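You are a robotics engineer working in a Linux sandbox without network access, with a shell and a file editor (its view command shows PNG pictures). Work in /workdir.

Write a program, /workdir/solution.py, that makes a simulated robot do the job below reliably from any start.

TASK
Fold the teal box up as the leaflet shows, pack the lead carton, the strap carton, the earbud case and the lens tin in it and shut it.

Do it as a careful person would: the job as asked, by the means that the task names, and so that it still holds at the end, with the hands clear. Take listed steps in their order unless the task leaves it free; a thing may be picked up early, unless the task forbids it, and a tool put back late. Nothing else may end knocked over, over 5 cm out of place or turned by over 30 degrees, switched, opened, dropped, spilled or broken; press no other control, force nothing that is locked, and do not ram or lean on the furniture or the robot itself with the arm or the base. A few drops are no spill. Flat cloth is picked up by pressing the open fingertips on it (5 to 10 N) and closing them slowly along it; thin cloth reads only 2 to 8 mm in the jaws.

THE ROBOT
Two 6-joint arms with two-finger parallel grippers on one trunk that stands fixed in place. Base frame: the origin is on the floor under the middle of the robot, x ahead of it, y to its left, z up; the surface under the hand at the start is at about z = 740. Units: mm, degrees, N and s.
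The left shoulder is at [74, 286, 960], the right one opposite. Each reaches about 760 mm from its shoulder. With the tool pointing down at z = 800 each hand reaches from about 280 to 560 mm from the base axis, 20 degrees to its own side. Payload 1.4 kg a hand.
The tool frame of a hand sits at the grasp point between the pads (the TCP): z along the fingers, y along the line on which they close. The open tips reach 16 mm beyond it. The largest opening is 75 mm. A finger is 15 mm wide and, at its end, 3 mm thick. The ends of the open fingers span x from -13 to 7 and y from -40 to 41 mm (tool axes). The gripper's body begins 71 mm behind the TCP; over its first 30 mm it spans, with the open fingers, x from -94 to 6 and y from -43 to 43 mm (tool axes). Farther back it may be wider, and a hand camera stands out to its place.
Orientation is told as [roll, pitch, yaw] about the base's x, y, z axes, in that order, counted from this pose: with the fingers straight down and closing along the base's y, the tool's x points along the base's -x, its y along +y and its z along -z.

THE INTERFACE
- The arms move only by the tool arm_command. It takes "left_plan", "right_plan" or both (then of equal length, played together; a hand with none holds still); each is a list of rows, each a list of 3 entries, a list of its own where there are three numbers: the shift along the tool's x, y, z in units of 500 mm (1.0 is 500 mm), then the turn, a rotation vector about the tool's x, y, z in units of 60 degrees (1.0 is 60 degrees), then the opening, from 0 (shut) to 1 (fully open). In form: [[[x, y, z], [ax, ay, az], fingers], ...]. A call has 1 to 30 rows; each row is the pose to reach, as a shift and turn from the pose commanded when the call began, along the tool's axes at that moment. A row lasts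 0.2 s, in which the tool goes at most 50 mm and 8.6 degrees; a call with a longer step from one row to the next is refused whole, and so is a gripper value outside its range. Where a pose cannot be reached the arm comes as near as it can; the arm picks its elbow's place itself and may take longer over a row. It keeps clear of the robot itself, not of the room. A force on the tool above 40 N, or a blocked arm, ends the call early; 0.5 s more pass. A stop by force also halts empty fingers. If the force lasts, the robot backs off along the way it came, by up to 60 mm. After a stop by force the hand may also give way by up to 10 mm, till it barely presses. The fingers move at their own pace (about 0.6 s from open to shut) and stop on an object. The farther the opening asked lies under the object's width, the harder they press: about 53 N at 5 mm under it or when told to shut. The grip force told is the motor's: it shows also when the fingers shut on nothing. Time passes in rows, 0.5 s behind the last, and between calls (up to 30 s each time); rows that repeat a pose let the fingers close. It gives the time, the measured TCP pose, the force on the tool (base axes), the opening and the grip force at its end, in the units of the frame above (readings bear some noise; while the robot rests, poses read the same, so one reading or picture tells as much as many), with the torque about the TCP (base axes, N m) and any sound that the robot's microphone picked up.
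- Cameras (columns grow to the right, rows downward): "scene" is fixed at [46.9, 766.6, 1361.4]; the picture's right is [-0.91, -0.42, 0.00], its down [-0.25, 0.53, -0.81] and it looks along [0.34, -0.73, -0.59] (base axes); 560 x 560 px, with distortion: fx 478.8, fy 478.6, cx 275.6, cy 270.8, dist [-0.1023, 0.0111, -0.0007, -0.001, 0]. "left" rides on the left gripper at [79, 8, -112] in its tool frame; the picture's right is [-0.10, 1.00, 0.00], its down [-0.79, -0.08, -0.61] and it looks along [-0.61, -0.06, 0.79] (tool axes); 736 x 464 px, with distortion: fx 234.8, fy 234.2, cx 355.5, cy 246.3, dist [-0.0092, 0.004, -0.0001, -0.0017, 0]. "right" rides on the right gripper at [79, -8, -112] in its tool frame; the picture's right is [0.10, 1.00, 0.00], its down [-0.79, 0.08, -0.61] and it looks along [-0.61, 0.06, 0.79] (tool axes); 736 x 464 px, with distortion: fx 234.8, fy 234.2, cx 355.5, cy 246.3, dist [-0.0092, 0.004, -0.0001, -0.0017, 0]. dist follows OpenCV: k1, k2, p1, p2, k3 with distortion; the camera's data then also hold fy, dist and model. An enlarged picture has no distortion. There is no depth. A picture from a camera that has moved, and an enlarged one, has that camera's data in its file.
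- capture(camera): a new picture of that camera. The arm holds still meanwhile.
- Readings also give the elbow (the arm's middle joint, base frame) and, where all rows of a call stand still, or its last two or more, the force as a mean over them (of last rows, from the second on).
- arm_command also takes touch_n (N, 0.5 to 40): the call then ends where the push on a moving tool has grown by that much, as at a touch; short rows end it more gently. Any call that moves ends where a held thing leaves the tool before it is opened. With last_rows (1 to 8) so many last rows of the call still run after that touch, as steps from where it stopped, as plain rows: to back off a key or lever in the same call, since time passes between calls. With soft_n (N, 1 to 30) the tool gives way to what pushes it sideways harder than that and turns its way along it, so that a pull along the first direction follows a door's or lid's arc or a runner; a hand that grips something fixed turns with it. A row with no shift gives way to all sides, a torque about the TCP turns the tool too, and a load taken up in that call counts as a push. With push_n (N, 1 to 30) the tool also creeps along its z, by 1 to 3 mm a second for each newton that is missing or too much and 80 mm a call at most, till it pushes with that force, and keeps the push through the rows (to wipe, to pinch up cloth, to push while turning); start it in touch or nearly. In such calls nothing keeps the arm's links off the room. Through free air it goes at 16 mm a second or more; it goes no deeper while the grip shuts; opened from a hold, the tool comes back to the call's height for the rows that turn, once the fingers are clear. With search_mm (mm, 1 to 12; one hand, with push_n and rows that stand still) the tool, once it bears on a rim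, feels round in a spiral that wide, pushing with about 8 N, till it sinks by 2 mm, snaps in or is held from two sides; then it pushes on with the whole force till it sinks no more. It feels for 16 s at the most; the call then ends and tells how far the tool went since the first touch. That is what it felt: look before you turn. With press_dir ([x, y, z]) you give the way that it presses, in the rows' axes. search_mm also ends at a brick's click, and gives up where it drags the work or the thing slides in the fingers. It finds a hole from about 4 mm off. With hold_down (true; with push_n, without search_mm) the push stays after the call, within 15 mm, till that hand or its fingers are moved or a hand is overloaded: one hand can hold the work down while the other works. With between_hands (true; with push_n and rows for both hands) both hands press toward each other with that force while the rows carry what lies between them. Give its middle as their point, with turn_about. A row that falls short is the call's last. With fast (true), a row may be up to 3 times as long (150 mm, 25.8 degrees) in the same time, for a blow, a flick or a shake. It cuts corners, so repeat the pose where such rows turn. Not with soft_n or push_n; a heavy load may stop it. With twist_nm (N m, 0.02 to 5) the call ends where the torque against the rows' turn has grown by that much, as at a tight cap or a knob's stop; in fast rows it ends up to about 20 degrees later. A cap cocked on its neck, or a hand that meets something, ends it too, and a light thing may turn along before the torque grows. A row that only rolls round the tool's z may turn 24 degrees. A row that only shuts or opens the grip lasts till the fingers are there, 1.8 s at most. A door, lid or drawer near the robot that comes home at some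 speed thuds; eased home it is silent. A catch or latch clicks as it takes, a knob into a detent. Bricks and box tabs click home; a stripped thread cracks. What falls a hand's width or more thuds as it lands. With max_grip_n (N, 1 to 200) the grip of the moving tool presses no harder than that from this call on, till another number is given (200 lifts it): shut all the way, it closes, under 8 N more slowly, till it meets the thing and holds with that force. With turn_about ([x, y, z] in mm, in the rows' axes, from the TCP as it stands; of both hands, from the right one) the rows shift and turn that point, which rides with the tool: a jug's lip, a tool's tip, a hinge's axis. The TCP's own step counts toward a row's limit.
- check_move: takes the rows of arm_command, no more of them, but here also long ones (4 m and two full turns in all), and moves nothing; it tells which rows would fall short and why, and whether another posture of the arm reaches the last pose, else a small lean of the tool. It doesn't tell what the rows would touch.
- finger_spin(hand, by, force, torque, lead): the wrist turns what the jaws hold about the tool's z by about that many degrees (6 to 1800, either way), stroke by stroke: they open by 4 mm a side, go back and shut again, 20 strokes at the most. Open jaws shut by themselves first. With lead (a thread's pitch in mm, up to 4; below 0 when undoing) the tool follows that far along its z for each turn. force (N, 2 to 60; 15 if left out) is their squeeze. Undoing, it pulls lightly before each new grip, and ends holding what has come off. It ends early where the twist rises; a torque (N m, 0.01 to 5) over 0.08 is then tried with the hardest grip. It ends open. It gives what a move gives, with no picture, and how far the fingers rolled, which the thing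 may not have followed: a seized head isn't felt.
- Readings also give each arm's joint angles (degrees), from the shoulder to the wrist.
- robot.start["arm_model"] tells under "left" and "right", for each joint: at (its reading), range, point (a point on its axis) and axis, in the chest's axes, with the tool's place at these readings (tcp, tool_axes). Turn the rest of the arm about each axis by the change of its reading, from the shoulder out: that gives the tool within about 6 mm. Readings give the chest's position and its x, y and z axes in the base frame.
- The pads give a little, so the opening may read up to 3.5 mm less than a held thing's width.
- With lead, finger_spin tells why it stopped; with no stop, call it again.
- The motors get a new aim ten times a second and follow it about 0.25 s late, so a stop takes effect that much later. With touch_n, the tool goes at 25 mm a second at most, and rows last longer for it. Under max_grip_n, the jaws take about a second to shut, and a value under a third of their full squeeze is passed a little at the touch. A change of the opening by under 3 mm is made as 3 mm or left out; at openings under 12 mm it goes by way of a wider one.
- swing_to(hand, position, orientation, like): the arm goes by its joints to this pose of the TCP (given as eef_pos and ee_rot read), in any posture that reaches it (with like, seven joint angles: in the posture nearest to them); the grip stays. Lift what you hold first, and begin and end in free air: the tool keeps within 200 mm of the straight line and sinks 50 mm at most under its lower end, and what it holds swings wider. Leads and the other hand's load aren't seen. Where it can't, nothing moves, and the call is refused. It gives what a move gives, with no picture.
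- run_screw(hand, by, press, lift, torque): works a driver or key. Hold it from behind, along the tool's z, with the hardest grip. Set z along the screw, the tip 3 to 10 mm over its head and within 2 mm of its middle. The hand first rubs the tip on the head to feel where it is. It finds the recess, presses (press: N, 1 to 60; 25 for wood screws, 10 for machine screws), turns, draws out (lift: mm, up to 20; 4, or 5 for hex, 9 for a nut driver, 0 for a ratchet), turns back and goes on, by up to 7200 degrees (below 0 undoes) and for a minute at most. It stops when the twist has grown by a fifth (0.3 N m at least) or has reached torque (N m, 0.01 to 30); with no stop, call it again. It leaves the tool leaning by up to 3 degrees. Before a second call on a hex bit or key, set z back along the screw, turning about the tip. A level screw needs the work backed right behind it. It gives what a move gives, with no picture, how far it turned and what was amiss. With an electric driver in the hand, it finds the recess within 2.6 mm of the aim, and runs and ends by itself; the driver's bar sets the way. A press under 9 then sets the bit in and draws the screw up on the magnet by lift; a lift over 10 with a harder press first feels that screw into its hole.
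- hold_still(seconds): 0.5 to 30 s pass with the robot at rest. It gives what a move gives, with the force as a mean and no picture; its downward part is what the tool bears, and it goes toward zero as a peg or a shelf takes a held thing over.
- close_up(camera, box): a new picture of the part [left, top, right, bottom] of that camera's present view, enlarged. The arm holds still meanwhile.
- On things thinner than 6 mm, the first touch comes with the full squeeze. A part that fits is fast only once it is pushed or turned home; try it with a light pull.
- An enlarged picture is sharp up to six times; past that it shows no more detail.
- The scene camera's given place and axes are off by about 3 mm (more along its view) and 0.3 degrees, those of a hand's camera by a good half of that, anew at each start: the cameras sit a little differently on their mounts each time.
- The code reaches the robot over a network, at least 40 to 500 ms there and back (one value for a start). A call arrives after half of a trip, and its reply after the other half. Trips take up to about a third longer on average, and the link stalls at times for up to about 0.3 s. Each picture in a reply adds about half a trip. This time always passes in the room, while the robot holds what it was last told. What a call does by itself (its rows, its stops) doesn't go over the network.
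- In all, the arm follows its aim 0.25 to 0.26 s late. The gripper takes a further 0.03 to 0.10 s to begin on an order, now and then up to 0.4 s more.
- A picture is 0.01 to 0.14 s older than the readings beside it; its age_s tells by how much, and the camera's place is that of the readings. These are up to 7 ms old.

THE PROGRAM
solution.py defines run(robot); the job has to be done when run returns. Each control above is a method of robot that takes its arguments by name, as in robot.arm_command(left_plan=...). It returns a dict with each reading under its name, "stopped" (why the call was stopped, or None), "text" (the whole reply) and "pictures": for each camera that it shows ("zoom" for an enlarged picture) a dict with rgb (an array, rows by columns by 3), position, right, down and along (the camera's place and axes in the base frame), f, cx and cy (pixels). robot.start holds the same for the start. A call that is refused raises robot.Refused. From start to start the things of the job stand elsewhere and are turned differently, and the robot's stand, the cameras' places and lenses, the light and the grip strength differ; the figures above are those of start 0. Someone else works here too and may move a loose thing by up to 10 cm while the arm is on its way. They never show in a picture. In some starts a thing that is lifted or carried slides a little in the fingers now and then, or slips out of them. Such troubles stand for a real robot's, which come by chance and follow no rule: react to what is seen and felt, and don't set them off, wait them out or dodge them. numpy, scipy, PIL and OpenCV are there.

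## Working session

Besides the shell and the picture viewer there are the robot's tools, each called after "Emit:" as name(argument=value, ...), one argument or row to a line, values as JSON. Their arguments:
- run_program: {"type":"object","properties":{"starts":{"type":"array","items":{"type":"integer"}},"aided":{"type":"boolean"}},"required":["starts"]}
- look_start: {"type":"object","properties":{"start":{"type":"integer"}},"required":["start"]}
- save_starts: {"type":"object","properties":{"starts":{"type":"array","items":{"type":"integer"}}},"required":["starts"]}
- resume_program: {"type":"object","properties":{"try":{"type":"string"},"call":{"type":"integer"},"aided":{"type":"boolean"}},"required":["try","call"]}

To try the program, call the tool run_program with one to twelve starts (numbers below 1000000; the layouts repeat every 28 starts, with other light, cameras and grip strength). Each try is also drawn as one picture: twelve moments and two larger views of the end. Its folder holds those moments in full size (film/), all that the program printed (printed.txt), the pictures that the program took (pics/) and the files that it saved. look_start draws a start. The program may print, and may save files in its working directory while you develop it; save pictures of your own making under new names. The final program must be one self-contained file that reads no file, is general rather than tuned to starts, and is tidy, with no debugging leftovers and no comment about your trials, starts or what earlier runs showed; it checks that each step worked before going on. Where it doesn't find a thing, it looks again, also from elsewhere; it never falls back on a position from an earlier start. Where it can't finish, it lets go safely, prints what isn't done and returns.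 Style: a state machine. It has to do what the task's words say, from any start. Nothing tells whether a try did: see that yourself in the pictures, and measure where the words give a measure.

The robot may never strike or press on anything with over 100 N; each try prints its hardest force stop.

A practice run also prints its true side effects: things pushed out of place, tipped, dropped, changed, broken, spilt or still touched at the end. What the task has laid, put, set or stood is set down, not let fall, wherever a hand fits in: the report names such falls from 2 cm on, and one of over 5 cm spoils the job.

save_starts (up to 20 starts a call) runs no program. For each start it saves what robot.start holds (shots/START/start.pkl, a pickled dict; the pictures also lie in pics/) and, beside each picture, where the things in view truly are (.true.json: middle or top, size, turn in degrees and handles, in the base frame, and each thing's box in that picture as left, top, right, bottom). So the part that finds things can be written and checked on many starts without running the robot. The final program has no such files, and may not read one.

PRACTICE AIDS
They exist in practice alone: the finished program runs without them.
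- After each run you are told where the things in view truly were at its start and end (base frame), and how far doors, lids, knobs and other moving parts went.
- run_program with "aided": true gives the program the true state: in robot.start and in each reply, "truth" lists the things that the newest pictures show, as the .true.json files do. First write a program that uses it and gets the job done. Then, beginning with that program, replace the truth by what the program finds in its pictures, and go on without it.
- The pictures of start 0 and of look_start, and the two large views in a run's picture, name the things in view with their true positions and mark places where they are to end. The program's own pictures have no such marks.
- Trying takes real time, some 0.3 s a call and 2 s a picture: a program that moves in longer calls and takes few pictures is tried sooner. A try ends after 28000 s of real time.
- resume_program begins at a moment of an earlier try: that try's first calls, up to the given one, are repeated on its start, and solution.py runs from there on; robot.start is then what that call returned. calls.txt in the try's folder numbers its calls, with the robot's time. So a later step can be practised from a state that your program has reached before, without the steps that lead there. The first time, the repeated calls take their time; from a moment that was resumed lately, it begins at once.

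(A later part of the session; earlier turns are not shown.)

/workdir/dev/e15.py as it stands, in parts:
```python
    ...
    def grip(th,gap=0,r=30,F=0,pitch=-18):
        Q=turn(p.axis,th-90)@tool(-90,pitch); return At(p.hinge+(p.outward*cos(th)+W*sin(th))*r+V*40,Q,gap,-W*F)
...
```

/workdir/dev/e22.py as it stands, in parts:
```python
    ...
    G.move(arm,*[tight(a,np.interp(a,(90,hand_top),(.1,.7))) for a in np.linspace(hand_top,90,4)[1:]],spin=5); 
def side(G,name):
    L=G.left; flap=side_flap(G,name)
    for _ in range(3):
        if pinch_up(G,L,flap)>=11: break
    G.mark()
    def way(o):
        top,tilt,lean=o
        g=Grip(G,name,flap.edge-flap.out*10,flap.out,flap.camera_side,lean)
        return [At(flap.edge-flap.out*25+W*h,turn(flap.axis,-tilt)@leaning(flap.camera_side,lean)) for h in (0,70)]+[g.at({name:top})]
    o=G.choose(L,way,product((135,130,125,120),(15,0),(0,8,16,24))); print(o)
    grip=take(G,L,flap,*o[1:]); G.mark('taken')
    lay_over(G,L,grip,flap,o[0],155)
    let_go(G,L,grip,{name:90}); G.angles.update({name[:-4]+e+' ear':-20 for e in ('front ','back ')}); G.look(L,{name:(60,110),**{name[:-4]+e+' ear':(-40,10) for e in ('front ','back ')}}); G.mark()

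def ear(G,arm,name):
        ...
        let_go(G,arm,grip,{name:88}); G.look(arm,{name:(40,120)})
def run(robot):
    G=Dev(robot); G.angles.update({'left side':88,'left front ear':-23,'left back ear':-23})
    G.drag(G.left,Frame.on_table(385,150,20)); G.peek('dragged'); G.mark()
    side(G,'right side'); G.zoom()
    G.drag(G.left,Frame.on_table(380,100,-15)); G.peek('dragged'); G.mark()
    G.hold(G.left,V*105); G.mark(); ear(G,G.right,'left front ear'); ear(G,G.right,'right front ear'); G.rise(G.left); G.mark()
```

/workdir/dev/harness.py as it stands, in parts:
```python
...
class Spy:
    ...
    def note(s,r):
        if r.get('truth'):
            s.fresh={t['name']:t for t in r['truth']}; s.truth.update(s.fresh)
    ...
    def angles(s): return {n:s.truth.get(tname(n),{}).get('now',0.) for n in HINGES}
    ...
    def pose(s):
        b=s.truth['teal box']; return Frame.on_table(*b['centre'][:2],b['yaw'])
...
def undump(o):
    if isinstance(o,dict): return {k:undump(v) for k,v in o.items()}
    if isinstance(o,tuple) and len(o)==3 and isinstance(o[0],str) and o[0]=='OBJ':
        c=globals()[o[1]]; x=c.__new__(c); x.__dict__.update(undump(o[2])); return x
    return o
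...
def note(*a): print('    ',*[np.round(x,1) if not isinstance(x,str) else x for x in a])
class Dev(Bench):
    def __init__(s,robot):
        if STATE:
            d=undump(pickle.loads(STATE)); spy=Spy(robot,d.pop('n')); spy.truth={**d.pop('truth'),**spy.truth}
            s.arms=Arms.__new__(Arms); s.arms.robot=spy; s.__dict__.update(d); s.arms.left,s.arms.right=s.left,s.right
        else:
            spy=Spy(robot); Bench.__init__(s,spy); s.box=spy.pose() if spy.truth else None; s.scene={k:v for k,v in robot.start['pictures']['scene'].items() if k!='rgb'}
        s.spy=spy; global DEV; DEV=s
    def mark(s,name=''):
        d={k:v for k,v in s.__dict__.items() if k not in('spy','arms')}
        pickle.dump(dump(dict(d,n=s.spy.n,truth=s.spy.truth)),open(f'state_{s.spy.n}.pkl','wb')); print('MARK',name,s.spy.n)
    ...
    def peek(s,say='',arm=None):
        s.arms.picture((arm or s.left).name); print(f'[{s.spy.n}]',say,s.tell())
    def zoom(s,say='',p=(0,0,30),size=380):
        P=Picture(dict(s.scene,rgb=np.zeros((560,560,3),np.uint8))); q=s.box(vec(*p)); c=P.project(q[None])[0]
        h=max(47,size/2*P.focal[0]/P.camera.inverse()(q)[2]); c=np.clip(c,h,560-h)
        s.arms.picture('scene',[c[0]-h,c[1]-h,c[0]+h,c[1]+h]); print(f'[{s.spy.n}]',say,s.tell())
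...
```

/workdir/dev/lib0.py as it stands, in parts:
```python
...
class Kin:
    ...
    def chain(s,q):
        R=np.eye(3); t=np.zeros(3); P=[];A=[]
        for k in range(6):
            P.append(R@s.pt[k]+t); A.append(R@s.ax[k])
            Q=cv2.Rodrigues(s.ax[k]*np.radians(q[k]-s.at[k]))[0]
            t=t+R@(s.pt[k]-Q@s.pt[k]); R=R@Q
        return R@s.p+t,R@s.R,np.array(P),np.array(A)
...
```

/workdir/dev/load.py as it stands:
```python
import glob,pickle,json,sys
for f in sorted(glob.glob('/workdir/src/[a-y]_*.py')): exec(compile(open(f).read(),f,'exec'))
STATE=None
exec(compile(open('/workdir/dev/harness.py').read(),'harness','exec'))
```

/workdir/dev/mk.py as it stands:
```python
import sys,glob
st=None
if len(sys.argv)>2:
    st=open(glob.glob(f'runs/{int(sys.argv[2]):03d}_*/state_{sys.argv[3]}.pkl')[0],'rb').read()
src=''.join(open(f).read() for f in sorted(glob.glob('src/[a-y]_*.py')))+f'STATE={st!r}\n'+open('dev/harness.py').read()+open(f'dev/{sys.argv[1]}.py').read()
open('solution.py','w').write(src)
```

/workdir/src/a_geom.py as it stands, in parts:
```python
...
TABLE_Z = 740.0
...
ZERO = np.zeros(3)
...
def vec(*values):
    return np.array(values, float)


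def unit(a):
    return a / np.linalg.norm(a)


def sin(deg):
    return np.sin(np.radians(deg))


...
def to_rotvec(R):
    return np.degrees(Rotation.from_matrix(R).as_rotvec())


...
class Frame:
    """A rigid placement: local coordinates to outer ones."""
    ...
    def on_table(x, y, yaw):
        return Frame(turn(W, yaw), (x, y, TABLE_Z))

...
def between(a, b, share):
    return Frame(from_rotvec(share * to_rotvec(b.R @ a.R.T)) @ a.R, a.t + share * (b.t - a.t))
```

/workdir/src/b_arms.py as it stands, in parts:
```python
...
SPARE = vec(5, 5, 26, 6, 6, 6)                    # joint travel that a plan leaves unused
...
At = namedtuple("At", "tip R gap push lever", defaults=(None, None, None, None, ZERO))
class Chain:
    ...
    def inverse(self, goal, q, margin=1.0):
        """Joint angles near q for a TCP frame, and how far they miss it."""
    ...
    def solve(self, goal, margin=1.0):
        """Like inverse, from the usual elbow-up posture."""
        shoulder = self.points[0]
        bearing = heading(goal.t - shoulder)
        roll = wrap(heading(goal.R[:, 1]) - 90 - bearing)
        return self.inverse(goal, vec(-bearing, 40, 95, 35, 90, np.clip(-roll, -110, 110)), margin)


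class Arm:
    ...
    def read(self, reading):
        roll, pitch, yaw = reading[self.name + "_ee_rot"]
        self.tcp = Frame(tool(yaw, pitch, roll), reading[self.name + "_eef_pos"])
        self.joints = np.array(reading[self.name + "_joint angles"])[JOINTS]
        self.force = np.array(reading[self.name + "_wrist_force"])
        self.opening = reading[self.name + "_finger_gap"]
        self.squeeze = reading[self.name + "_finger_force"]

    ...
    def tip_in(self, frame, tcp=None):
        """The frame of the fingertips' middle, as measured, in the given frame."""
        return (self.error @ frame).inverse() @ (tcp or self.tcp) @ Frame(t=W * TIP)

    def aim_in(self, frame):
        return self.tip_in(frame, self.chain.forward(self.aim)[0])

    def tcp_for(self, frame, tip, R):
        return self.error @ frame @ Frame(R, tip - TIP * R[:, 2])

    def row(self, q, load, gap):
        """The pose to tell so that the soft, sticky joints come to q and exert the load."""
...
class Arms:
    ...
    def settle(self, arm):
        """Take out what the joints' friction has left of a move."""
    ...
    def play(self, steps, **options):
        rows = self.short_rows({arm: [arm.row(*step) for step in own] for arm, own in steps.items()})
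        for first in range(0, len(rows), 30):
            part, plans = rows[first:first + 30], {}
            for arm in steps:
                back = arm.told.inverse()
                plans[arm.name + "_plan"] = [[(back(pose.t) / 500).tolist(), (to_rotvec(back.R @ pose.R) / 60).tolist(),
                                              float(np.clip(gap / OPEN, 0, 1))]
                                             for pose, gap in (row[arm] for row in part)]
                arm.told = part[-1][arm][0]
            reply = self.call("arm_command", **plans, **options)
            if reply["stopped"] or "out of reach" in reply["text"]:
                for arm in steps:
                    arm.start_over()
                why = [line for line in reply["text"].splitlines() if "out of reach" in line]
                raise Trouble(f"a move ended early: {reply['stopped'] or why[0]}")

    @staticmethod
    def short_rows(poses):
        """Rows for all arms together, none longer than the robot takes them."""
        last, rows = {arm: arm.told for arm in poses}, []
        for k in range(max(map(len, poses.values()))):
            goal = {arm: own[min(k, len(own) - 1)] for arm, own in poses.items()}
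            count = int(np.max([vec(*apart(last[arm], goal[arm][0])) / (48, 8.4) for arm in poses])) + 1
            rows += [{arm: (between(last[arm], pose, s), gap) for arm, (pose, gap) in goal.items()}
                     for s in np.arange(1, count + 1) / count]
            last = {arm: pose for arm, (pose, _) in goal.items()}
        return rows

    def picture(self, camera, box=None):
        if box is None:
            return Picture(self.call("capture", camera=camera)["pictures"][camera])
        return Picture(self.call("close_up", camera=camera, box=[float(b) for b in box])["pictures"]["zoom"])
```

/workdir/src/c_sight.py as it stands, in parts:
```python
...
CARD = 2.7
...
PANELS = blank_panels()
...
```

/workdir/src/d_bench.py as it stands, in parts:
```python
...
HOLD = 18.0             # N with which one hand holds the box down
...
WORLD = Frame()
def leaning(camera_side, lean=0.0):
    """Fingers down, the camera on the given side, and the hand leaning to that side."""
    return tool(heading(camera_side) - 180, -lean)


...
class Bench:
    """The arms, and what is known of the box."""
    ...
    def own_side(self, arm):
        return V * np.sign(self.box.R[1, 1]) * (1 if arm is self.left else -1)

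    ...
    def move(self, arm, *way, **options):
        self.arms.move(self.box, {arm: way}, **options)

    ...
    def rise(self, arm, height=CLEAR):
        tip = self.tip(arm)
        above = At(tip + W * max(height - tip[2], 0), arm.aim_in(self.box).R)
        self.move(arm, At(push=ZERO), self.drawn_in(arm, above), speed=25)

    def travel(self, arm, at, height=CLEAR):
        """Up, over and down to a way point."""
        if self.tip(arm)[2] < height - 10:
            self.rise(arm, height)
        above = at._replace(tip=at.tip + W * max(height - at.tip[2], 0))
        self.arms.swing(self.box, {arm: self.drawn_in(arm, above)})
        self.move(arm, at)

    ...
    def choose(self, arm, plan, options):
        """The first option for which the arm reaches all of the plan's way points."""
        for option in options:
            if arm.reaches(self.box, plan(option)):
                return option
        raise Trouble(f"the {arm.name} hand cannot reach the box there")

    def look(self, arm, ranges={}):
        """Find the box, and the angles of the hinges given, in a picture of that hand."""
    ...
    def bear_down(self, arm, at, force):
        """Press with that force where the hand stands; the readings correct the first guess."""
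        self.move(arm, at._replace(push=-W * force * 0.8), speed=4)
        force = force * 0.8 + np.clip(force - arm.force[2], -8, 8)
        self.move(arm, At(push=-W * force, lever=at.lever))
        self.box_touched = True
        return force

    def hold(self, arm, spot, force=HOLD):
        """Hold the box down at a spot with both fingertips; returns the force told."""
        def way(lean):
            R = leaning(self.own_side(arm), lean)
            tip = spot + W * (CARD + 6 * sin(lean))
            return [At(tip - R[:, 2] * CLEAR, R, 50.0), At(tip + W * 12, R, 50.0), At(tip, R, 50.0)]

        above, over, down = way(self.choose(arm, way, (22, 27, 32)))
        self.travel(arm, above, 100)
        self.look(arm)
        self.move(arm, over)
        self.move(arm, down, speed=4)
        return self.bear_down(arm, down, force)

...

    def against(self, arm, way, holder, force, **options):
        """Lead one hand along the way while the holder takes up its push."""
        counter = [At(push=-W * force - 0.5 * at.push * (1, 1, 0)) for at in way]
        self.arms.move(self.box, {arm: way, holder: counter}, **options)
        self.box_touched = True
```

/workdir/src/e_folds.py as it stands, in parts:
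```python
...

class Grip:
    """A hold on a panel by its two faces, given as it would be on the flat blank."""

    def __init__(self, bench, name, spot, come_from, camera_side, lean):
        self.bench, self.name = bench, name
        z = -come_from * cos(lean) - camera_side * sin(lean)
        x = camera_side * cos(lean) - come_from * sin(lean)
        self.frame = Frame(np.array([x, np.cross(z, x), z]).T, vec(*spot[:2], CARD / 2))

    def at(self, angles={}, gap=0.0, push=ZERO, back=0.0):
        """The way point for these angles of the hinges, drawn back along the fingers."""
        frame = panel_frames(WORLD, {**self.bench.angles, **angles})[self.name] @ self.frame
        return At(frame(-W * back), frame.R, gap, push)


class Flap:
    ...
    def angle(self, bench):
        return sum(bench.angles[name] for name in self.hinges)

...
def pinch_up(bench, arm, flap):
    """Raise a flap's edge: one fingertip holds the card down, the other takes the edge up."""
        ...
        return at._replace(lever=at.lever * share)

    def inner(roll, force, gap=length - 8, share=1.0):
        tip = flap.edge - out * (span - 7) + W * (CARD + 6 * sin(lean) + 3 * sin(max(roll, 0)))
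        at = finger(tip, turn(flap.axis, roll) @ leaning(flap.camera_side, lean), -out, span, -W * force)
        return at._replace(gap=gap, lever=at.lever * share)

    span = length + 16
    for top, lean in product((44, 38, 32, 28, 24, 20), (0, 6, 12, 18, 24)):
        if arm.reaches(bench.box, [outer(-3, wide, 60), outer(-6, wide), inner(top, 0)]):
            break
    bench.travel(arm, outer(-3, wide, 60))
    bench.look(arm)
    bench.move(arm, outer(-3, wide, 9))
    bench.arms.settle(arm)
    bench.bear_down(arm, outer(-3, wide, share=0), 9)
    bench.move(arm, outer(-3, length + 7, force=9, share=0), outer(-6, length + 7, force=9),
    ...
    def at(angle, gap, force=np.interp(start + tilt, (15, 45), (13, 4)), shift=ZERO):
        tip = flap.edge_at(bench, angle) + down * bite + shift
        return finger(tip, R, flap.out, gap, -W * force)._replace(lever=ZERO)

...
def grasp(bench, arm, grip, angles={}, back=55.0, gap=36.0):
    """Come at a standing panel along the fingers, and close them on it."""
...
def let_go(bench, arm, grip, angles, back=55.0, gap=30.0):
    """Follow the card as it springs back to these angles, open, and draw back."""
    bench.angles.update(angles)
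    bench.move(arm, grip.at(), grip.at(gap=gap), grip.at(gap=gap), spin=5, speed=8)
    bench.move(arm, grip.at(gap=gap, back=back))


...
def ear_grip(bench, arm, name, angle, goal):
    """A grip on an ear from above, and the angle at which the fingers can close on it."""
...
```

```bash
cd /workdir; python3 - <<'EOF'
s=open('src/d_bench.py').read()
a=s.index("    def hold("); b=s.index("    def against(")
s=s[:a]+'''    def hold(self, arm, spot, force=HOLD, leans=(22, 27, 32, 16, 10)):
        """Hold the box down at a spot with the shut fingers; returns the force told."""
        def way(lean):
            R = leaning(self.own_side(arm), lean)
            tip = spot + W * (CARD + 6 * sin(lean))
            return [At(tip - R[:, 2] * 90, R, 0.0), At(tip + W * 12, R, 0.0), At(tip, R, 0.0)]

        above, over, down = way(self.choose(arm, way, leans))
        self.travel(arm, above, 100)
        self.look(arm)
        self.move(arm, over)
        self.move(arm, down, speed=4)
        return self.bear_down(arm, down, force)

    def drag(self, arm, x, y):
        """Slide the box over the table with the fingertips on its bottom."""
        force = self.hold(arm, self.own_side(arm) * 30, 16)
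        start, aim = self.box, arm.aim_in(self.box)
        shift = vec(x, y, TABLE_Z) - start.t
        count = int(np.linalg.norm(shift) / 40) + 1
        for share in np.arange(1, count + 1) / count:
            self.box = Frame(start.R, start.t + share * shift)
            self.move(arm, At(aim.t, aim.R, push=start.R.T @ unit(shift) * 6 - W * force), speed=12)
            force += np.clip(16 - arm.force[2], -6, 6) * 0.7
            note("drag", arm.force, force)
        self.box = Frame(start.R, self.box(arm.tip_in(self.box).t - aim.t) * (1, 1, 0) + W * TABLE_Z)
        self.move(arm, At(aim.t, aim.R, push=ZERO))
        self.rise(arm, 90)
        self.look(arm)

    def carry(self, arm, at, goal):
        """Slide the box to a pose by a wall that the hand holds at this way point."""
        seen = self.box.inverse() @ goal
        steps = [between(WORLD, seen, share) @ Frame(at.R, at.tip) for share in np.linspace(0, 1, 7)[1:]]
        self.move(arm, *[At(step.t, step.R, push=ZERO) for step in steps], speed=12, spin=4)
        self.box, self.box_touched = goal, True
        self.arms.settle(arm)

'''+s[b:]
open('src/d_bench.py','w').write(s)
s=open('dev/e22.py').read()
s=s[:s.index("def run(")]
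s=s.replace("def side(G,name):","def side(G,name,after=None):").replace("    let_go(G,L,grip,{name:90});","    if after: G.carry(L,grip.at({name:90}),after); G.peek('carried')\n    let_go(G,L,grip,{name:90});")
s+='''def run(robot):
    G=Dev(robot); G.angles.update({'left side':88,'left front ear':-23,'left back ear':-23})
    G.drag(G.left,380,170); G.peek('dragged'); G.mark()
    side(G,'right side',Frame.on_table(380,110,-12)); G.zoom()
    G.hold(G.left,V*105); G.mark(); ear(G,G.right,'left front ear'); ear(G,G.right,'right front ear'); G.rise(G.left); G.mark()
'''
open('dev/e22.py','w').write(s)
EOF
python3 dev/mk.py e22 50 53
```

```text
(no output)
```

Emit:
resume_program(
  try="050_start26",
  call=53,
  aided=true,
)

```text
start 26: the program crashed; ended at 172 s after 44 calls; force stops 1, the hardest at 40 N; side effects: order box is still touched; order box right side is still touched; picture: runs/055_start26/film.png
truly, at the start (base frame, mm): teal box middle [451.0, 101.0, 741.0], turned 1.0 degrees; lead carton middle [348.0, -240.0, 750.0], turned 31.0 degrees; teal box inside top [451.0, 102.0, 743.0], turned 1.0 degrees; strap carton middle [307.0, -84.0, 748.0], turned 18.0 degrees; earbud case middle [502.0, -375.0, 750.0], turned 60.0 degrees; lens tin middle [497.0, -198.0, 749.0], turned 52.0 degrees; teal box left front ear middle [331.0, -5.0, 741.0], turned to -0.0 degrees (shut 90.0, open 0.0); teal box left side middle [328.0, 98.0, 741.0], turned to 0.0 degrees (shut 90.0, open 0.0); teal box front wall middle [454.0, -3.0, 741.0], turned to -0.0 degrees (shut 90.0, open 0.0); teal box left back ear middle [326.0, 200.0, 741.0], turned to 0.0 degrees (shut 90.0, open 0.0); teal box wall top middle [455.0, -32.0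, 741.0], turned to -0.0 degrees (shut 90.0, open 0.0); teal box inner wall middle [455.0, -62.0, 741.0], turned to -0.0 degrees (shut 90.0, open 0.0); teal box back wall middle [449.0, 204.0, 741.0], turned to -0.0 degrees (shut 90.0, open 0.0); yellow lead middle [337.0, -535.0, 742.0]; small yellow plug middle [457.0, -511.0, 744.0], turned -90.0 degrees; teal box left lid wing middle [334.0, 302.0, 741.0], turned to 0.0 degrees (shut 90.0, open 0.0)
truly, at the end (base frame, mm): teal box middle [387.0, 148.0, 741.0], turned 0.0 degrees; lead carton middle [348.0, -240.0, 750.0], turned 31.0 degrees; teal box inside top [387.0, 149.0, 743.0], turned 0.0 degrees; strap carton middle [279.0, -88.0, 748.0], turned 22.0 degrees; earbud case middle [502.0, -375.0, 750.0], turned 60.0 degrees; lens tin middle [497.0, -198.0, 749.0], turned 52.0 degrees; teal box right side middle [509.0, 147.0, 749.0], turned to 17.3 degrees (shut 90.0, open 0.0); teal box right back ear middle [510.0, 250.0, 749.0], turned to 0.2 degrees (shut 90.0, open 0.0); teal box right front ear middle [509.0, 45.0, 750.0], turned to 0.3 degrees (shut 90.0, open 0.0); teal box back wall middle [388.0, 251.0, 742.0], turned to 0.1 degrees (shut 90.0, open 0.0); teal box front wall middle [387.0, 44.0, 742.0], turned to 0.5 degrees (shut 90.0, open 0.0); teal box right lid wing middle [500.0, 352.0, 742.0], turned to 0.1 degrees (shut 90.0, open 0.0); teal box wall top middle [387.0, 14.0, 742.0], turned to -0.0 degrees (shut 90.0, open 0.0); teal box lid middle [388.0, 349.0, 742.0], turned to -0.1 degrees (shut 90.0, open 0.0); leaflet middle [718.0, 178.0, 873.0], turned -96.0 degrees; teal box left side middle [290.0, 148.0, 768.0], turned to 88.0 degrees (shut 90.0, open 0.0)
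truly, parts that move: teal box left front ear turns from 90 (shut) to 0 (open) degrees: -0 at the start, -22.8 to -0 on the way, -22.7 at the end; teal box left side turns from 90 (shut) to 0 (open) degrees: 0 at the start, 0 to 88.2 on the way, 88 at the end; teal box front wall turns from 90 (shut) to 0 (open) degrees: -0 at the start, -0 to 0.5 on the way, 0.5 at the end; teal box left back ear turns from 90 (shut) to 0 (open) degrees: 0 at the start, -22.8 to 0 on the way, -22.8 at the end; teal box wall top turns from 90 (shut) to 0 (open) degrees: -0 at the start, -0 to 0.1 on the way, -0 at the end; teal box inner wall turns from 90 (shut) to 0 (open) degrees: -0 at the start, -0 to -0 on the way, -0 at the end; teal box back wall turns from 90 (shut) to 0 (open) degrees: -0 at the start, -0.3 to 0.2 on the way, 0.1 at the end; teal box left lid wing turns from 90 (shut) to 0 (open) degrees: 0 at the start, 0 to 0.2 on the way, 0.2 at the end
     drag [ 3.1 -5.4  9.9] 17.8
     drag [ 4.  -6.  12.2] 20.5
[67] dragged LS=88 LFE=-23 LBE=-23 [389 148 741] 0.0 
MARK  67
     squeeze 44 0 13.9 6.5 [ 2.2 -0.3 22.7]
     rolled -6.9 0.0 [ 3.3 -0.7  9.7]
[85] l 230 0.81 RS=9 | true LS=88 RS=9 [388 148 741] 0.0 
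Traceback (most recent call last):
  File "solution.py", line 1008, in run
    side(G,'right side',Frame.on_table(380,110,-12)); G.zoom()
    ~~~~^^^^^^^^^^^^^^^^^^^^^^^^^^^^^^^^^^^^^^^^^^^^
  File "solution.py", line 983, in side
    if pinch_up(G,L,flap)>=11: break
       ~~~~~~~~^^^^^^^^^^
  File "solution.py", line 794, in pinch_up
    bench.move(arm, *[inner(-2, force, share=0.7)] * 4, inner(0, force), inner(5, force), spin=2, max_grip_n=9)
    ~~~~~~~~~~^^^^^^^^^^^^^^^^^^^^^^^^^^^^^^^^^^^^^^^^^^^^^^^^^^^^^^^^^^^^^^^^^^^^^^^^^^^^^^^^^^^^^^^^^^^^^^^^^
  File "solution.py", line 619, in move
    self.arms.move(self.box, {arm: way}, **options)
    ~~~~~~~~~~~~~~^^^^^^^^^^^^^^^^^^^^^^^^^^^^^^^^^
  File "solution.py", line 265, in move
    self.play({arm: arm.along(frame, own, counts) for arm, own in stations.items()}, **options)
    ~~~~~~~~~^^^^^^^^^^^^^^^^^^^^^^^^^^^^^^^^^^^^^^^^^^^^^^^^^^^^^^^^^^^^^^^^^^^^^^^^^^^^^^^^^^
  File "solution.py", line 296, in play
    raise Trouble(f"a move ended early: {reply['stopped'] or why[0]}")
<run_path>.Trouble: a move ended early: stopped in row 8 (left hand): the force on the tool passed its limit at 40 N (the readings are from after the stop); the commanded pose is now the measured one
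```

```bash
cd /workdir; cut -c1-200 runs/055_start26/log.txt | tail -32
```

```text
60 l n=3 p=[403.7, 149.0, 757.5] r=[-1.5, -21.7, -87.5] F=[-0.9, 0.0, 15.2] g=0.0,43.0 q=[ 21  36 110  26  70 -66] e=[-0.   0.   0.6 -0.4  0.5  0.2]  
61 l n=1 p=[403.6, 149.0, 757.4] r=[-1.5, -21.6, -87.5] F=[0.0, 0.5, 15.9] g=0.0,42.9 q=[ 21  36 110  26  70 -66] e=[-0.   0.   0.6 -0.4  0.5  0.2]  
62 l n=3 p=[390.6, 175.0, 757.5] r=[-0.5, -22.5, -88.4] F=[3.1, -5.4, 9.9] g=0.0,43.6 q=[ 17  33 117  23  69 -70] e=[-0.1 -0.3  1.3 -1.8  0.  -0.3]  
63 l n=3 p=[376.9, 199.1, 756.6] r=[-0.7, -22.6, -88.5] F=[4.0, -6.0, 12.2] g=0.0,42.8 q=[ 14  30 122  23  68 -74] e=[ 0.4  0.2  0.9 -2.  -0.2  0. ]  
64 l n=4 p=[379.3, 194.1, 759.7] r=[-0.8, -23.3, -88.2] F=[-0.2, 0.4, -1.6] g=0.0,43.4 q=[ 14  30 121  23  67 -73] e=[ 0.3 -0.   0.3 -1.2 -0.8  0.3]  
65 l n=5 p=[383.1, 195.0, 846.5] r=[-0.6, -23.3, -88.0] F=[0.1, -1.0, -0.9] g=0.0,43.0 q=[ 14  18 114  42  67 -73] e=[ 0.2 -0.2 -0.1 -1.1 -0.8  0.4]  
68 l n=3 p=[382.4, 195.4, 875.3] r=[-0.8, -23.3, -88.3] F=[-0.4, -0.4, -1.7] g=0.0,43.0 q=[ 14  16 110  48  67 -74] e=[ 0.2 -0.2  0.1 -1.  -0.8  0.1]  
69 l n=14 p=[493.2, 177.7, 875.1] r=[-4.0, -0.8, -89.6] F=[-5.6, 2.1, -1.3] g=75.0,0.0 q=[ 20  52  54  78  88 -70] e=[-0.2 -0.3 -0.  -0.2 -0.4  0. ]  
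70 l n=3 p=[507.3, 174.9, 817.2] r=[-4.0, -0.1, -89.6] F=[-2.8, 1.2, 1.1] g=75.0,0.1 q=[ 20  58  55  71  88 -70] e=[-0.1  0.1 -0.7  0.4  0.2  0.1]  
72 l n=3 p=[506.0, 175.4, 767.8] r=[-4.4, 0.1, -90.2] F=[-0.7, 0.0, 0.8] g=75.0,0.0 q=[ 20  62  59  63  89 -70] e=[-0.1 -0.5  0.7 -0.2  0.2 -0.2]  
73 l n=2 p=[510.0, 174.0, 764.0] r=[-4.1, -0.1, -90.5] F=[-6.2, 2.2, 0.4] g=75.0,0.2 q=[ 20  63  58  63  89 -70] e=[-0.1  0.6 -0.6 -0.3  0.2 -0.4]  
74 l n=3 p=[506.7, 175.0, 755.9] r=[-4.1, 0.6, -90.7] F=[2.1, -1.7, 11.3] g=74.8,0.0 q=[ 20  63  60  61  89 -70] e=[ 0.1 -0.1  0.6 -0.8  0.7 -0.4]  
75 l n=1 p=[506.9, 175.2, 756.1] r=[-4.1, 0.7, -90.7] F=[-3.9, 0.5, 8.2] g=74.8,0.1 q=[ 20  64  59  61  89 -70] e=[ 0.1  0.   0.5 -0.6  0.8 -0.4]  
76 l n=4 p=[504.9, 173.7, 756.9] r=[-4.6, 0.4, -90.0] F=[2.0, -1.6, 9.5] g=67.8,0.1 q=[ 20  64  59  62  89 -70] e=[ 0.2  0.3 -0.5  1.4  0.   0.4]  
77 l n=2 p=[504.7, 174.2, 755.3] r=[-4.1, 0.7, -89.7] F=[-1.8, -1.5, 16.2] g=67.5,0.0 q=[ 21  63  60  61  89 -69] e=[0.3 0.1 0.5 0.2 0.4 0.8]  
78 l n=2 p=[504.2, 174.2, 754.4] r=[-4.0, 0.7, -89.6] F=[-1.3, 0.1, 22.3] g=67.5,0.0 q=[ 21  63  60  60  89 -69] e=[ 0.3 -0.   0.9 -0.2  0.4  0.9]  
79 l n=8 p=[501.9, 173.1, 757.4] r=[2.2, -0.4, -89.8] F=[2.2, -0.3, 22.7] g=65.8,6.5 q=[ 21  56  74  48  90 -68] e=[ 0.1  0.3  0.2  0.4 -0.9  0.4]  
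80 l n=20 p=[480.6, 174.2, 764.7] r=[39.6, -0.9, -91.3] F=[3.3, -0.7, 9.7] g=45.0,0.0 q=[ 28  38 125 -20 106 -68] e=[-0.3  0.9  0.9  0.4 -2.6  0.1]  
82 l n=5 p=[489.3, 175.2, 761.5] r=[22.0, 1.1, -89.9] F=[-2.6, 0.5, 20.2] g=45.2,0.0 q=[ 25  42 105  14 100 -67] e=[0.6 1.1 0.3 1.1 0.3 0.7]  
83 l n=6 p=[504.1, 174.7, 771.2] r=[24.5, 0.4, -89.7] F=[-2.2, 0.4, 2.7] g=74.2,0.0 q=[ 24  42 104  13 100 -67] e=[-0.1  0.9 -1.2  0.2  0.5  0.2]  
84 l n=7 p=[516.9, 170.3, 829.7] r=[1.0, -0.9, -90.3] F=[-4.4, 1.4, 0.1] g=74.5,0.1 q=[ 21  54  59  65  90 -70] e=[-0.  -0.5 -0.2 -2.   0.  -0.2]  
86 l n=4 p=[510.1, 171.7, 872.2] r=[-1.6, -0.6, -90.5] F=[-0.5, -0.7, -2.1] g=74.5,0.0 q=[ 21  54  50  77  89 -70] e=[ 0.1  0.5 -0.1 -0.6 -0.6 -0.3]  
87 l n=1 p=[491.9, 179.5, 872.9] r=[-5.2, -0.1, -90.2] F=[4.6, -2.4, 0.1] g=74.5,0.1 q=[ 20  53  53  80  88 -70] e=[ 0.2  0.8 -0.7  0.5 -0.1 -0.1]  
88 l n=3 p=[504.4, 176.2, 819.1] r=[-4.9, -0.6, -90.2] F=[0.3, -1.4, 1.0] g=74.5,0.0 q=[ 20  58  55  71  88 -70] e=[ 0.1 -0.1  0.   0.2 -0.5 -0.3]  
90 l n=3 p=[502.0, 173.9, 765.2] r=[-5.3, -0.3, -89.7] F=[-1.6, 1.0, 1.2] g=74.5,0.0 q=[ 20  62  59  63  88 -70] e=[ 0.2  0.4 -0.3  0.6 -0.5  0.3]  
91 l n=2 p=[505.6, 176.2, 762.9] r=[-4.3, -0.3, -89.4] F=[3.9, -1.5, -0.7] g=74.5,0.0 q=[ 20  62  60  62  88 -69] e=[-0.1  0.2  0.5 -1.   0.   0.4]  
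92 l n=3 p=[504.4, 176.3, 756.5] r=[-4.6, -0.2, -89.3] F=[-2.8, 0.3, 9.3] g=74.2,0.0 q=[ 20  63  60  61  88 -69] e=[-0.2  0.1  0.2 -0.2 -0.1  0.4]  
93 l n=1 p=[504.4, 176.3, 756.4] r=[-4.6, -0.1, -89.4] F=[-0.7, -0.5, 9.2] g=74.2,0.1 q=[ 20  63  60  61  88 -69] e=[-0.2  0.1  0.2 -0.2 -0.1  0.4]  
94 l n=4 p=[503.0, 174.7, 756.9] r=[-4.7, -0.1, -89.8] F=[1.7, -0.9, 9.3] g=67.8,0.2 q=[ 20  63  60  61  88 -70] e=[ 0.2  0.1 -0.2  1.1 -0.3  0.2]  
95 l n=2 p=[502.9, 174.6, 755.5] r=[-4.4, 0.3, -89.4] F=[-0.6, -0.1, 16.5] g=67.5,0.2 q=[ 20  63  61  60  89 -69] e=[0.4 0.1 0.2 0.5 0.1 0.7]  
96 l n=2 p=[502.6, 174.5, 754.5] r=[-4.1, 0.6, -89.1] F=[-1.4, -0.1, 21.1] g=67.5,0.2 q=[ 21  63  61  60  89 -68] e=[0.5 0.1 0.6 0.1 0.5 1.2]  
97 l n=8 p=[503.0, 174.1, 760.0] r=[2.7, -0.6, -89.4] F=[1.1, 0.0, 0.4] g=61.8,2.0 q=[ 21  55  74  48  90 -68] e=[ 0.   0.3 -0.2  0.5 -0.6  0.5] stopped in row 8 (left hand): the force on the tool pas
```

```bash
cd /workdir; python3 - <<'EOF'
s=open('src/b_arms.py').read()
s=s.replace('''        rows = self.short_rows({arm: [arm.row(*step) for step in own] for arm, own in steps.items()})
''','''        rows = self.short_rows({arm: [arm.row(*step) for step in own] for arm, own in self.eased(steps).items()})
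''')
s=s.replace('''    @staticmethod
    def short_rows''','''    @staticmethod
    def eased(steps):
        """The steps, divided where a stretched arm would move its joints fast under a load."""
        last, result = {arm: (arm.aim, arm.load) for arm in steps}, {arm: [] for arm in steps}
        for k in range(max(map(len, steps.values()))):
            goal = {arm: own[min(k, len(own) - 1)] for arm, own in steps.items()}
            count = 1 + int(max(np.abs(q - last[arm][0])[1:3].max() / np.interp(q[2], (60, 100), (1.0, 3.5))
                                * (np.linalg.norm(load[:3]) > 8) for arm, (q, load, _) in goal.items()))
            for arm, (q, load, gap) in goal.items():
                result[arm] += [(q + s * (last[arm][0] - q), load + s * (last[arm][1] - load), gap)
                                for s in np.arange(count)[::-1] / count]
                last[arm] = q, load
        return result

    @staticmethod
    def short_rows''')
open('src/b_arms.py','w').write(s)
s=open('src/e_folds.py').read()
s=s.replace("product((44, 38, 32, 28, 24, 20), (0, 6, 12, 18, 24))","product((36, 32, 28, 24, 20), (0, 6, 12, 18, 24))")
s+='''

def shift_box(bench, arm, goal):
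    """Take the box by a side wall that stands, and slide it to another pose."""
    def way(option):
        name, lean = option
        wall, side = PANELS[name], bench.own_side(arm)
        grip = Grip(bench, name, wall.hinge + wall.outward * 28 + side * 20, wall.outward, side, lean)
        end = bench.box.inverse() @ goal @ Frame(grip.at().R, grip.at().tip)
        return grip, [grip.at(back=55), grip.at(), At(end.t, end.R), At(end.t + W * 55, end.R)]

    walls = sorted((name for name in SIDES if bench.angles[name] > 70), key=lambda name: -PANELS[name].outward @ bench.near)
    grip = way(bench.choose(arm, lambda option: way(option)[1], product(walls, (0, 12, 24))))[0]
    grasp(bench, arm, grip)
    bench.carry(arm, grip.at(), goal)
    let_go(bench, arm, grip, {})
    bench.look(arm)
'''
s=s.replace("class Grip:",'SIDES = ("left side", "right side")\n\n\nclass Grip:',1)
open('src/e_folds.py','w').write(s)
s=open('dev/e22.py').read()
s=s.replace("G.drag(G.left,380,170)","shift_box(G,G.left,Frame.on_table(375,150,30))")
open('dev/e22.py','w').write(s)
EOF
python3 dev/mk.py e22 50 53
```

```text
(no output)
```

Emit:
resume_program(
  try="050_start26",
  call=53,
  aided=true,
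)

```text
start 26: the program crashed; ended at 197 s after 52 calls; force stops 0; side effects: none; picture: runs/056_start26/film.png
truly, at the start (base frame, mm): teal box middle [451.0, 101.0, 741.0], turned 1.0 degrees; lead carton middle [348.0, -240.0, 750.0], turned 31.0 degrees; teal box inside top [451.0, 102.0, 743.0], turned 1.0 degrees; strap carton middle [307.0, -84.0, 748.0], turned 18.0 degrees; earbud case middle [502.0, -375.0, 750.0], turned 60.0 degrees; lens tin middle [497.0, -198.0, 749.0], turned 52.0 degrees; teal box left front ear middle [331.0, -5.0, 741.0], turned to -0.0 degrees (shut 90.0, open 0.0); teal box left side middle [328.0, 98.0, 741.0], turned to 0.0 degrees (shut 90.0, open 0.0); teal box front wall middle [454.0, -3.0, 741.0], turned to -0.0 degrees (shut 90.0, open 0.0); teal box left back ear middle [326.0, 200.0, 741.0], turned to 0.0 degrees (shut 90.0, open 0.0); teal box wall top middle [455.0, -32.0, 741.0], turned to -0.0 degrees (shut 90.0, open 0.0); teal box inner wall middle [455.0, -62.0, 741.0], turned to -0.0 degrees (shut 90.0, open 0.0); teal box back wall middle [449.0, 204.0, 741.0], turned to -0.0 degrees (shut 90.0, open 0.0); yellow lead middle [337.0, -535.0, 742.0]; small yellow plug middle [457.0, -511.0, 744.0], turned -90.0 degrees; teal box left lid wing middle [334.0, 302.0, 741.0], turned to 0.0 degrees (shut 90.0, open 0.0)
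truly, at the end (base frame, mm): teal box middle [386.0, 100.0, 742.0], turned -12.0 degrees; lead carton middle [348.0, -240.0, 750.0], turned 31.0 degrees; teal box inside top [386.0, 102.0, 743.0], turned -12.0 degrees; strap carton middle [233.0, -94.0, 748.0], turned 37.0 degrees; earbud case middle [502.0, -375.0, 750.0], turned 60.0 degrees; lens tin middle [497.0, -198.0, 749.0], turned 52.0 degrees; teal box right side middle [481.0, 79.0, 768.0], turned to 87.8 degrees (shut 90.0, open 0.0); teal box right back ear middle [509.0, 177.0, 768.0], turned to -12.9 degrees (shut 90.0, open 0.0); teal box right front ear middle [466.0, -22.0, 768.0], turned to -12.8 degrees (shut 90.0, open 0.0); teal box back wall middle [408.0, 201.0, 742.0], turned to -0.1 degrees (shut 90.0, open 0.0); teal box front wall middle [364.0, -1.0, 742.0], turned to 0.4 degrees (shut 90.0, open 0.0); teal box right lid wing middle [539.0, 276.0, 742.0], turned to 0.1 degrees (shut 90.0, open 0.0); teal box left side middle [290.0, 121.0, 768.0], turned to 86.5 degrees (shut 90.0, open 0.0); teal box wall top middle [357.0, -30.0, 742.0], turned to 0.0 degrees (shut 90.0, open 0.0); teal box lid middle [429.0, 297.0, 742.0], turned to 0.1 degrees (shut 90.0, open 0.0); leaflet middle [718.0, 178.0, 873.0], turned -96.0 degrees
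truly, parts that move: teal box left front ear turns from 90 (shut) to 0 (open) degrees: -0 at the start, -22.8 to -0 on the way, -22.8 at the end; teal box left side turns from 90 (shut) to 0 (open) degrees: 0 at the start, 0 to 88.2 on the way, 86.5 at the end; teal box front wall turns from 90 (shut) to 0 (open) degrees: -0 at the start, -0 to 0.6 on the way, 0.4 at the end; teal box left back ear turns from 90 (shut) to 0 (open) degrees: 0 at the start, -22.8 to 0 on the way, -22.7 at the end; teal box wall top turns from 90 (shut) to 0 (open) degrees: -0 at the start, -0 to 0.1 on the way, 0 at the end; teal box inner wall turns from 90 (shut) to 0 (open) degrees: -0 at the start, -0 to -0 on the way, -0 at the end; teal box back wall turns from 90 (shut) to 0 (open) degrees: -0 at the start, -0.3 to 0.6 on the way, -0.1 at the end; teal box left lid wing turns from 90 (shut) to 0 (open) degrees: 0 at the start, 0 to 0.2 on the way, 0.2 at the end
[66] dragged LS=87 LFE=-23 LBE=-23 [376 149 742] 31.0 
MARK  66
     squeeze 36 0 14.1 7.3 [ 1.7 -2.5 21.7]
     rolled -7.4 0.2 [ 2.8  0.4 13.7]
[84] l 231 0.88 RS=14 | true LS=87 RS=12 [372 146 741] 30.0 
MARK  84
(135, 15, 0)
     taken 11.3 2.0 56.8 [ 6.  -1.2  4.2]
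MARK taken 92
[97] held LS=87 LBE=-23 RS=148 RFE=-28 RBE=-28 [367 142 741] 31.0 
    l tip [53.8 23.5  7.2] err [-1.6 -1.5 -7.6] [-0.6  0.6 -0.3] F [ 4.5 -1.6 13. ] gap 14.8 5.5 q [ 38  36 126  -1 129 -28] [ 0.1  1.   0.4 -1.7 -0.8  0. ]
[102] carried LS=86 RS=88 RFE=-13 RBE=-13 [386 100 744] -12.0 1
Traceback (most recent call last):
  File "solution.py", line 1042, in run
    side(G,'right side',Frame.on_table(380,110,-12)); G.zoom()
    ~~~~^^^^^^^^^^^^^^^^^^^^^^^^^^^^^^^^^^^^^^^^^^^^
  File "solution.py", line 1027, in side
    let_go(G,L,grip,{name:90}); G.angles.update({name[:-4]+e+' ear':-20 for e in ('front ','back ')}); G.look(L,{name:(60,110),**{name[:-4]+e+' ear':(-40,10) for e in ('front ','back ')}}); G.mark()
                                                                                                       ~~~~~~^^^^^^^^^^^^^^^^^^^^^^^^^^^^^^^^^^^^^^^^^^^^^^^^^^^^^^^^^^^^^^^^^^^^^^^^^^^^^^^
  File "solution.py", line 974, in look
    try: return Bench.look(s,arm,ranges,**k)
                ~~~~~~~~~~^^^^^^^^^^^^^^^^^^
  File "solution.py", line 672, in look
    fit = measure_box(self.arms.picture(arm.name), arm.error @ self.box, self.angles, ranges)
  File "solution.py", line 971, in spy
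    f=real(P,*a); box['f']=f; draw(P,f.pose,f.angles,f'fit_{s.spy.n:03d}.jpg')
  File "solution.py", line 582, in measure_box
    pose, angles = fit_box(picture, pose, angles, ignore=ranges).pose, dict(angles)
                   ~~~~~~~^^^^^^^^^^^^^^^^^^^^^^^^^^^^^^^^^^^^^^
  File "solution.py", line 538, in fit_box
    ignored = np.any([MOVED_BY[name] for name in ignore] + [np.zeros(len(PANELS), bool)], 0)
                      ~~~~~~~~^^^^^^
KeyError: 'right front  ear'
```

```bash
cd /workdir; sed -i "s/name\[:-4\]+e+' ear'/name[:-4]+e+'ear'/g" dev/e22.py; python3 - <<'EOF'
s=open('dev/e22.py').read()
s=s.replace("        if pinch_up(G,L,flap)>=11: break","        if flap.angle(G)>=11 or pinch_up(G,L,flap)>=11: break")
s=s[:s.index("def run(")]+'''def run(robot):
    G=Dev(robot)
    side(G,'right side',Frame.on_table(385,125,-12)); G.zoom()
    G.hold(G.left,V*105); G.mark(); ear(G,G.right,'left front ear'); G.mark(); ear(G,G.right,'right front ear'); G.rise(G.left); G.mark()
'''
open('dev/e22.py','w').write(s)
EOF
python3 dev/mk.py e22 56 84
```

```text
(no output)
```

Emit:
resume_program(
  try="056_start26",
  call=84,
  aided=true,
)

```text
start 26: the program crashed; ended at 197 s after 22 calls; force stops 0; side effects: none; picture: runs/057_start26/film.png
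truly, at the start (base frame, mm): teal box middle [451.0, 101.0, 741.0], turned 1.0 degrees; lead carton middle [348.0, -240.0, 750.0], turned 31.0 degrees; teal box inside top [451.0, 102.0, 743.0], turned 1.0 degrees; strap carton middle [307.0, -84.0, 748.0], turned 18.0 degrees; earbud case middle [502.0, -375.0, 750.0], turned 60.0 degrees; lens tin middle [497.0, -198.0, 749.0], turned 52.0 degrees; teal box left front ear middle [331.0, -5.0, 741.0], turned to -0.0 degrees (shut 90.0, open 0.0); teal box left side middle [328.0, 98.0, 741.0], turned to 0.0 degrees (shut 90.0, open 0.0); teal box front wall middle [454.0, -3.0, 741.0], turned to -0.0 degrees (shut 90.0, open 0.0); teal box left back ear middle [326.0, 200.0, 741.0], turned to 0.0 degrees (shut 90.0, open 0.0); teal box wall top middle [455.0, -32.0, 741.0], turned to -0.0 degrees (shut 90.0, open 0.0); teal box inner wall middle [455.0, -62.0, 741.0], turned to -0.0 degrees (shut 90.0, open 0.0); teal box back wall middle [449.0, 204.0, 741.0], turned to -0.0 degrees (shut 90.0, open 0.0); yellow lead middle [337.0, -535.0, 742.0]; small yellow plug middle [457.0, -511.0, 744.0], turned -90.0 degrees; teal box left lid wing middle [334.0, 302.0, 741.0], turned to 0.0 degrees (shut 90.0, open 0.0)
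truly, at the end (base frame, mm): teal box middle [391.0, 117.0, 742.0], turned -12.0 degrees; lead carton middle [348.0, -240.0, 750.0], turned 31.0 degrees; teal box inside top [391.0, 119.0, 743.0], turned -12.0 degrees; strap carton middle [255.0, -92.0, 748.0], turned 42.0 degrees; earbud case middle [502.0, -375.0, 750.0], turned 60.0 degrees; lens tin middle [497.0, -198.0, 749.0], turned 52.0 degrees; teal box right side middle [486.0, 97.0, 768.0], turned to 87.8 degrees (shut 90.0, open 0.0); teal box right back ear middle [514.0, 195.0, 768.0], turned to -13.9 degrees (shut 90.0, open 0.0); teal box right front ear middle [471.0, -4.0, 768.0], turned to -13.7 degrees (shut 90.0, open 0.0); teal box back wall middle [412.0, 218.0, 742.0], turned to -0.1 degrees (shut 90.0, open 0.0); teal box front wall middle [369.0, 16.0, 742.0], turned to 0.4 degrees (shut 90.0, open 0.0); teal box right lid wing middle [543.0, 294.0, 742.0], turned to 0.1 degrees (shut 90.0, open 0.0); teal box left side middle [295.0, 138.0, 768.0], turned to 86.5 degrees (shut 90.0, open 0.0); teal box wall top middle [363.0, -13.0, 742.0], turned to -0.0 degrees (shut 90.0, open 0.0); leaflet middle [718.0, 178.0, 873.0], turned -96.0 degrees; teal box lid middle [433.0, 314.0, 742.0], turned to 0.1 degrees (shut 90.0, open 0.0)
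truly, parts that move: teal box left front ear turns from 90 (shut) to 0 (open) degrees: -0 at the start, -22.8 to -0 on the way, -22.8 at the end; teal box left side turns from 90 (shut) to 0 (open) degrees: 0 at the start, 0 to 88.2 on the way, 86.5 at the end; teal box front wall turns from 90 (shut) to 0 (open) degrees: -0 at the start, -0 to 0.6 on the way, 0.4 at the end; teal box left back ear turns from 90 (shut) to 0 (open) degrees: 0 at the start, -22.8 to 0 on the way, -22.7 at the end; teal box wall top turns from 90 (shut) to 0 (open) degrees: -0 at the start, -0 to 0.1 on the way, -0 at the end; teal box inner wall turns from 90 (shut) to 0 (open) degrees: -0 at the start, -0 to -0 on the way, -0 at the end; teal box back wall turns from 90 (shut) to 0 (open) degrees: -0 at the start, -0.3 to 0.6 on the way, -0.1 at the end; teal box left lid wing turns from 90 (shut) to 0 (open) degrees: 0 at the start, 0 to 0.2 on the way, 0.2 at the end
MARK  84
(135, 15, 0)
     taken 11.3 2.0 57.0 [5.3 0.  4. ]
MARK taken 92
[97] held LS=87 LBE=-23 RS=149 RFE=-29 RBE=-29 [368 144 741] 31.0 
    l tip [54.2 22.5  7.5] err [-1.3 -2.5 -7.3] [-0.6  0.4 -0.6] F [ 4.9 -1.7 13. ] gap 15.0 5.7 q [ 38  36 126  -1 129 -28] [ 0.2  1.   0.4 -2.  -0.7 -0.2]
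[102] carried LS=86 RS=88 RFE=-14 RBE=-14 [391 117 744] -12.0 1
[105] l 180 0.71 RS=88 RFE=-15 RBE=-20 | true LS=86 RS=88 RFE=-14 RBE=-14 [391 117 742] -12.0 
MARK  105
[106]  LS=86 RS=88 RFE=-14 RBE=-14 [391 117 742] -12.0 
Traceback (most recent call last):
  File "solution.py", line 1042, in run
    G.hold(G.left,V*105); G.mark(); ear(G,G.right,'left front ear'); G.mark(); ear(G,G.right,'right front ear'); G.rise(G.left); G.mark()
    ~~~~~~^^^^^^^^^^^^^^
  File "solution.py", line 701, in hold
    above, over, down = way(self.choose(arm, way, leans))
                            ~~~~~~~~~~~^^^^^^^^^^^^^^^^^
  File "solution.py", line 668, in choose
    raise Trouble(f"the {arm.name} hand cannot reach the box there")
<run_path>.Trouble: the left hand cannot reach the box there
```

```bash
cd /workdir; cat >> dev/load.py <<'EOF'
def state(tr,n):
    d=undump(pickle.load(open(glob.glob(f'/workdir/runs/{tr:03d}_*/state_{n}.pkl')[0],'rb')))
    G=Bench.__new__(Bench); G.__dict__.update(d); return G
EOF
cat > dev/t11.py <<'EOF'
exec(open('dev/load.py').read())
G=state(57,105); L=G.left
print(G.box.t,G.box.yaw,L.error.t,to_rotvec(L.error.R),L.chain.low,L.chain.high)
for lean in (10,22,32):
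    R=leaning(V,lean); tip=V*105+W*5
    for t in (tip,tip-R[:,2]*90): print(lean,L.chain.solve(L.tcp_for(G.box,t,R),SPARE),L.chain.solve(L.tcp_for(G.box,t,R)))
EOF
python3 dev/t11.py
```

```text
[383.5 129.7 740. ] -11.995631554164278 [-15.1  -7.   14.3] [0.2 1.5 0. ] [-148.  -88.    2.  -88.    2. -118.] [173. 118. 175.  88. 178. 118.]
10 (array([ 14.1,  35.5, 109.1,  36.6,  79.8, -87.8]), np.float64(0.013900271556120466)) (array([ 14.1,  35.5, 109.1,  36.6,  79.8, -87.8]), np.float64(0.013900271556120466))
10 (array([  5.1,  -2.5, 137. ,  41.7,  78.7, 112. ]), np.float64(541.2361582014553)) (array([  6.7,  -1.3, 135.4,  42.8,  79.1, 117. ]), np.float64(528.8092529231774))
22 (array([  7.9,  36.3, 108.2,  38.7,  68. , -94.4]), np.float64(0.0010933309110627465)) (array([  7.9,  36.3, 108.2,  38.7,  68. , -94.4]), np.float64(0.0010933309110627465))
22 (array([ -2.6,   2.8, 132.8,  44.8,  69.9, 112. ]), np.float64(515.7606997634781)) (array([ -1.4,   4. , 131. ,  46.3,  69.8, 117. ]), np.float64(501.24303106474196))
32 (array([   2.9,   38.8,  105.9,   42.3,   58.5, -100.6]), np.float64(0.014501197772387446)) (array([   2.9,   38.8,  105.9,   42.3,   58.5, -100.6]), np.float64(0.014501197772387446))
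32 (array([ -9.2,  11.2, 125.7,  51.7,  61.5, 112. ]), np.float64(485.76399222462817)) (array([ -8. ,  11.8, 124.3,  52.6,  61.8, 117. ]), np.float64(472.11955837427774))
```

```bash
cd /workdir; python3 - <<'EOF'
s=open('src/b_arms.py').read()
s=s.replace('''        return self.inverse(goal, vec(-bearing, 40, 95, 35, 90, np.clip(-roll, -110, 110)), margin)
''','''        mirror = np.sign(shoulder[1])
        return self.inverse(goal, vec(-mirror * bearing, 40, 95, 35, 90, np.clip(mirror * roll, -110, 110)), margin)
''')
open('src/b_arms.py','w').write(s)
s=open('dev/harness.py').read()
s=s.replace("s.arms.left,s.arms.right=s.left,s.right","s.arms.left,s.arms.right=s.left,s.right; s.left.chain.low[2]=s.right.chain.low[2]=30")
open('dev/harness.py','w').write(s)
s=open('dev/e22.py').read()
s=s.replace("    side(G,'right side',Frame.on_table(385,125,-12)); G.zoom()\n","")
open('dev/e22.py','w').write(s)
EOF
cat > dev/t11.py <<'EOF'
exec(open('dev/load.py').read())
G=state(57,105); L=G.left; G.left.chain.low[2]=G.right.chain.low[2]=30
for arm,end in((G.right,'front'),(G.left,'back')):
  for sd in('left','right'):
    n=f'{sd} {end} ear'
    try:
        g,f=ear_grip(G,arm,n,G.angles[n],150); print(n,G.angles[n],f,g.frame.R[:,0],[arm.chain.solve(arm.tcp_for(G.box,a.tip,a.R))[0].round() for a in (g.at({n:f},back=55),g.at({n:150}))])
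    except Trouble as e: print(n,e)
EOF
python3 dev/t11.py
```

```text
left front ear the right hand cannot reach the box there
right front ear the right hand cannot reach the box there
left back ear -23 -23 [ 0. -1.  0.] [array([  2.,  -0., 137.,  43.,  90., 103.]), array([ 31.,  24., 122.,  34.,  90., -41.])]
right back ear -20.0 -20.0 [0. 1. 0.] [array([  17.,   51.,   63.,   70.,   90., -105.]), array([15., 56., 67., 61., 90., 63.])]
```

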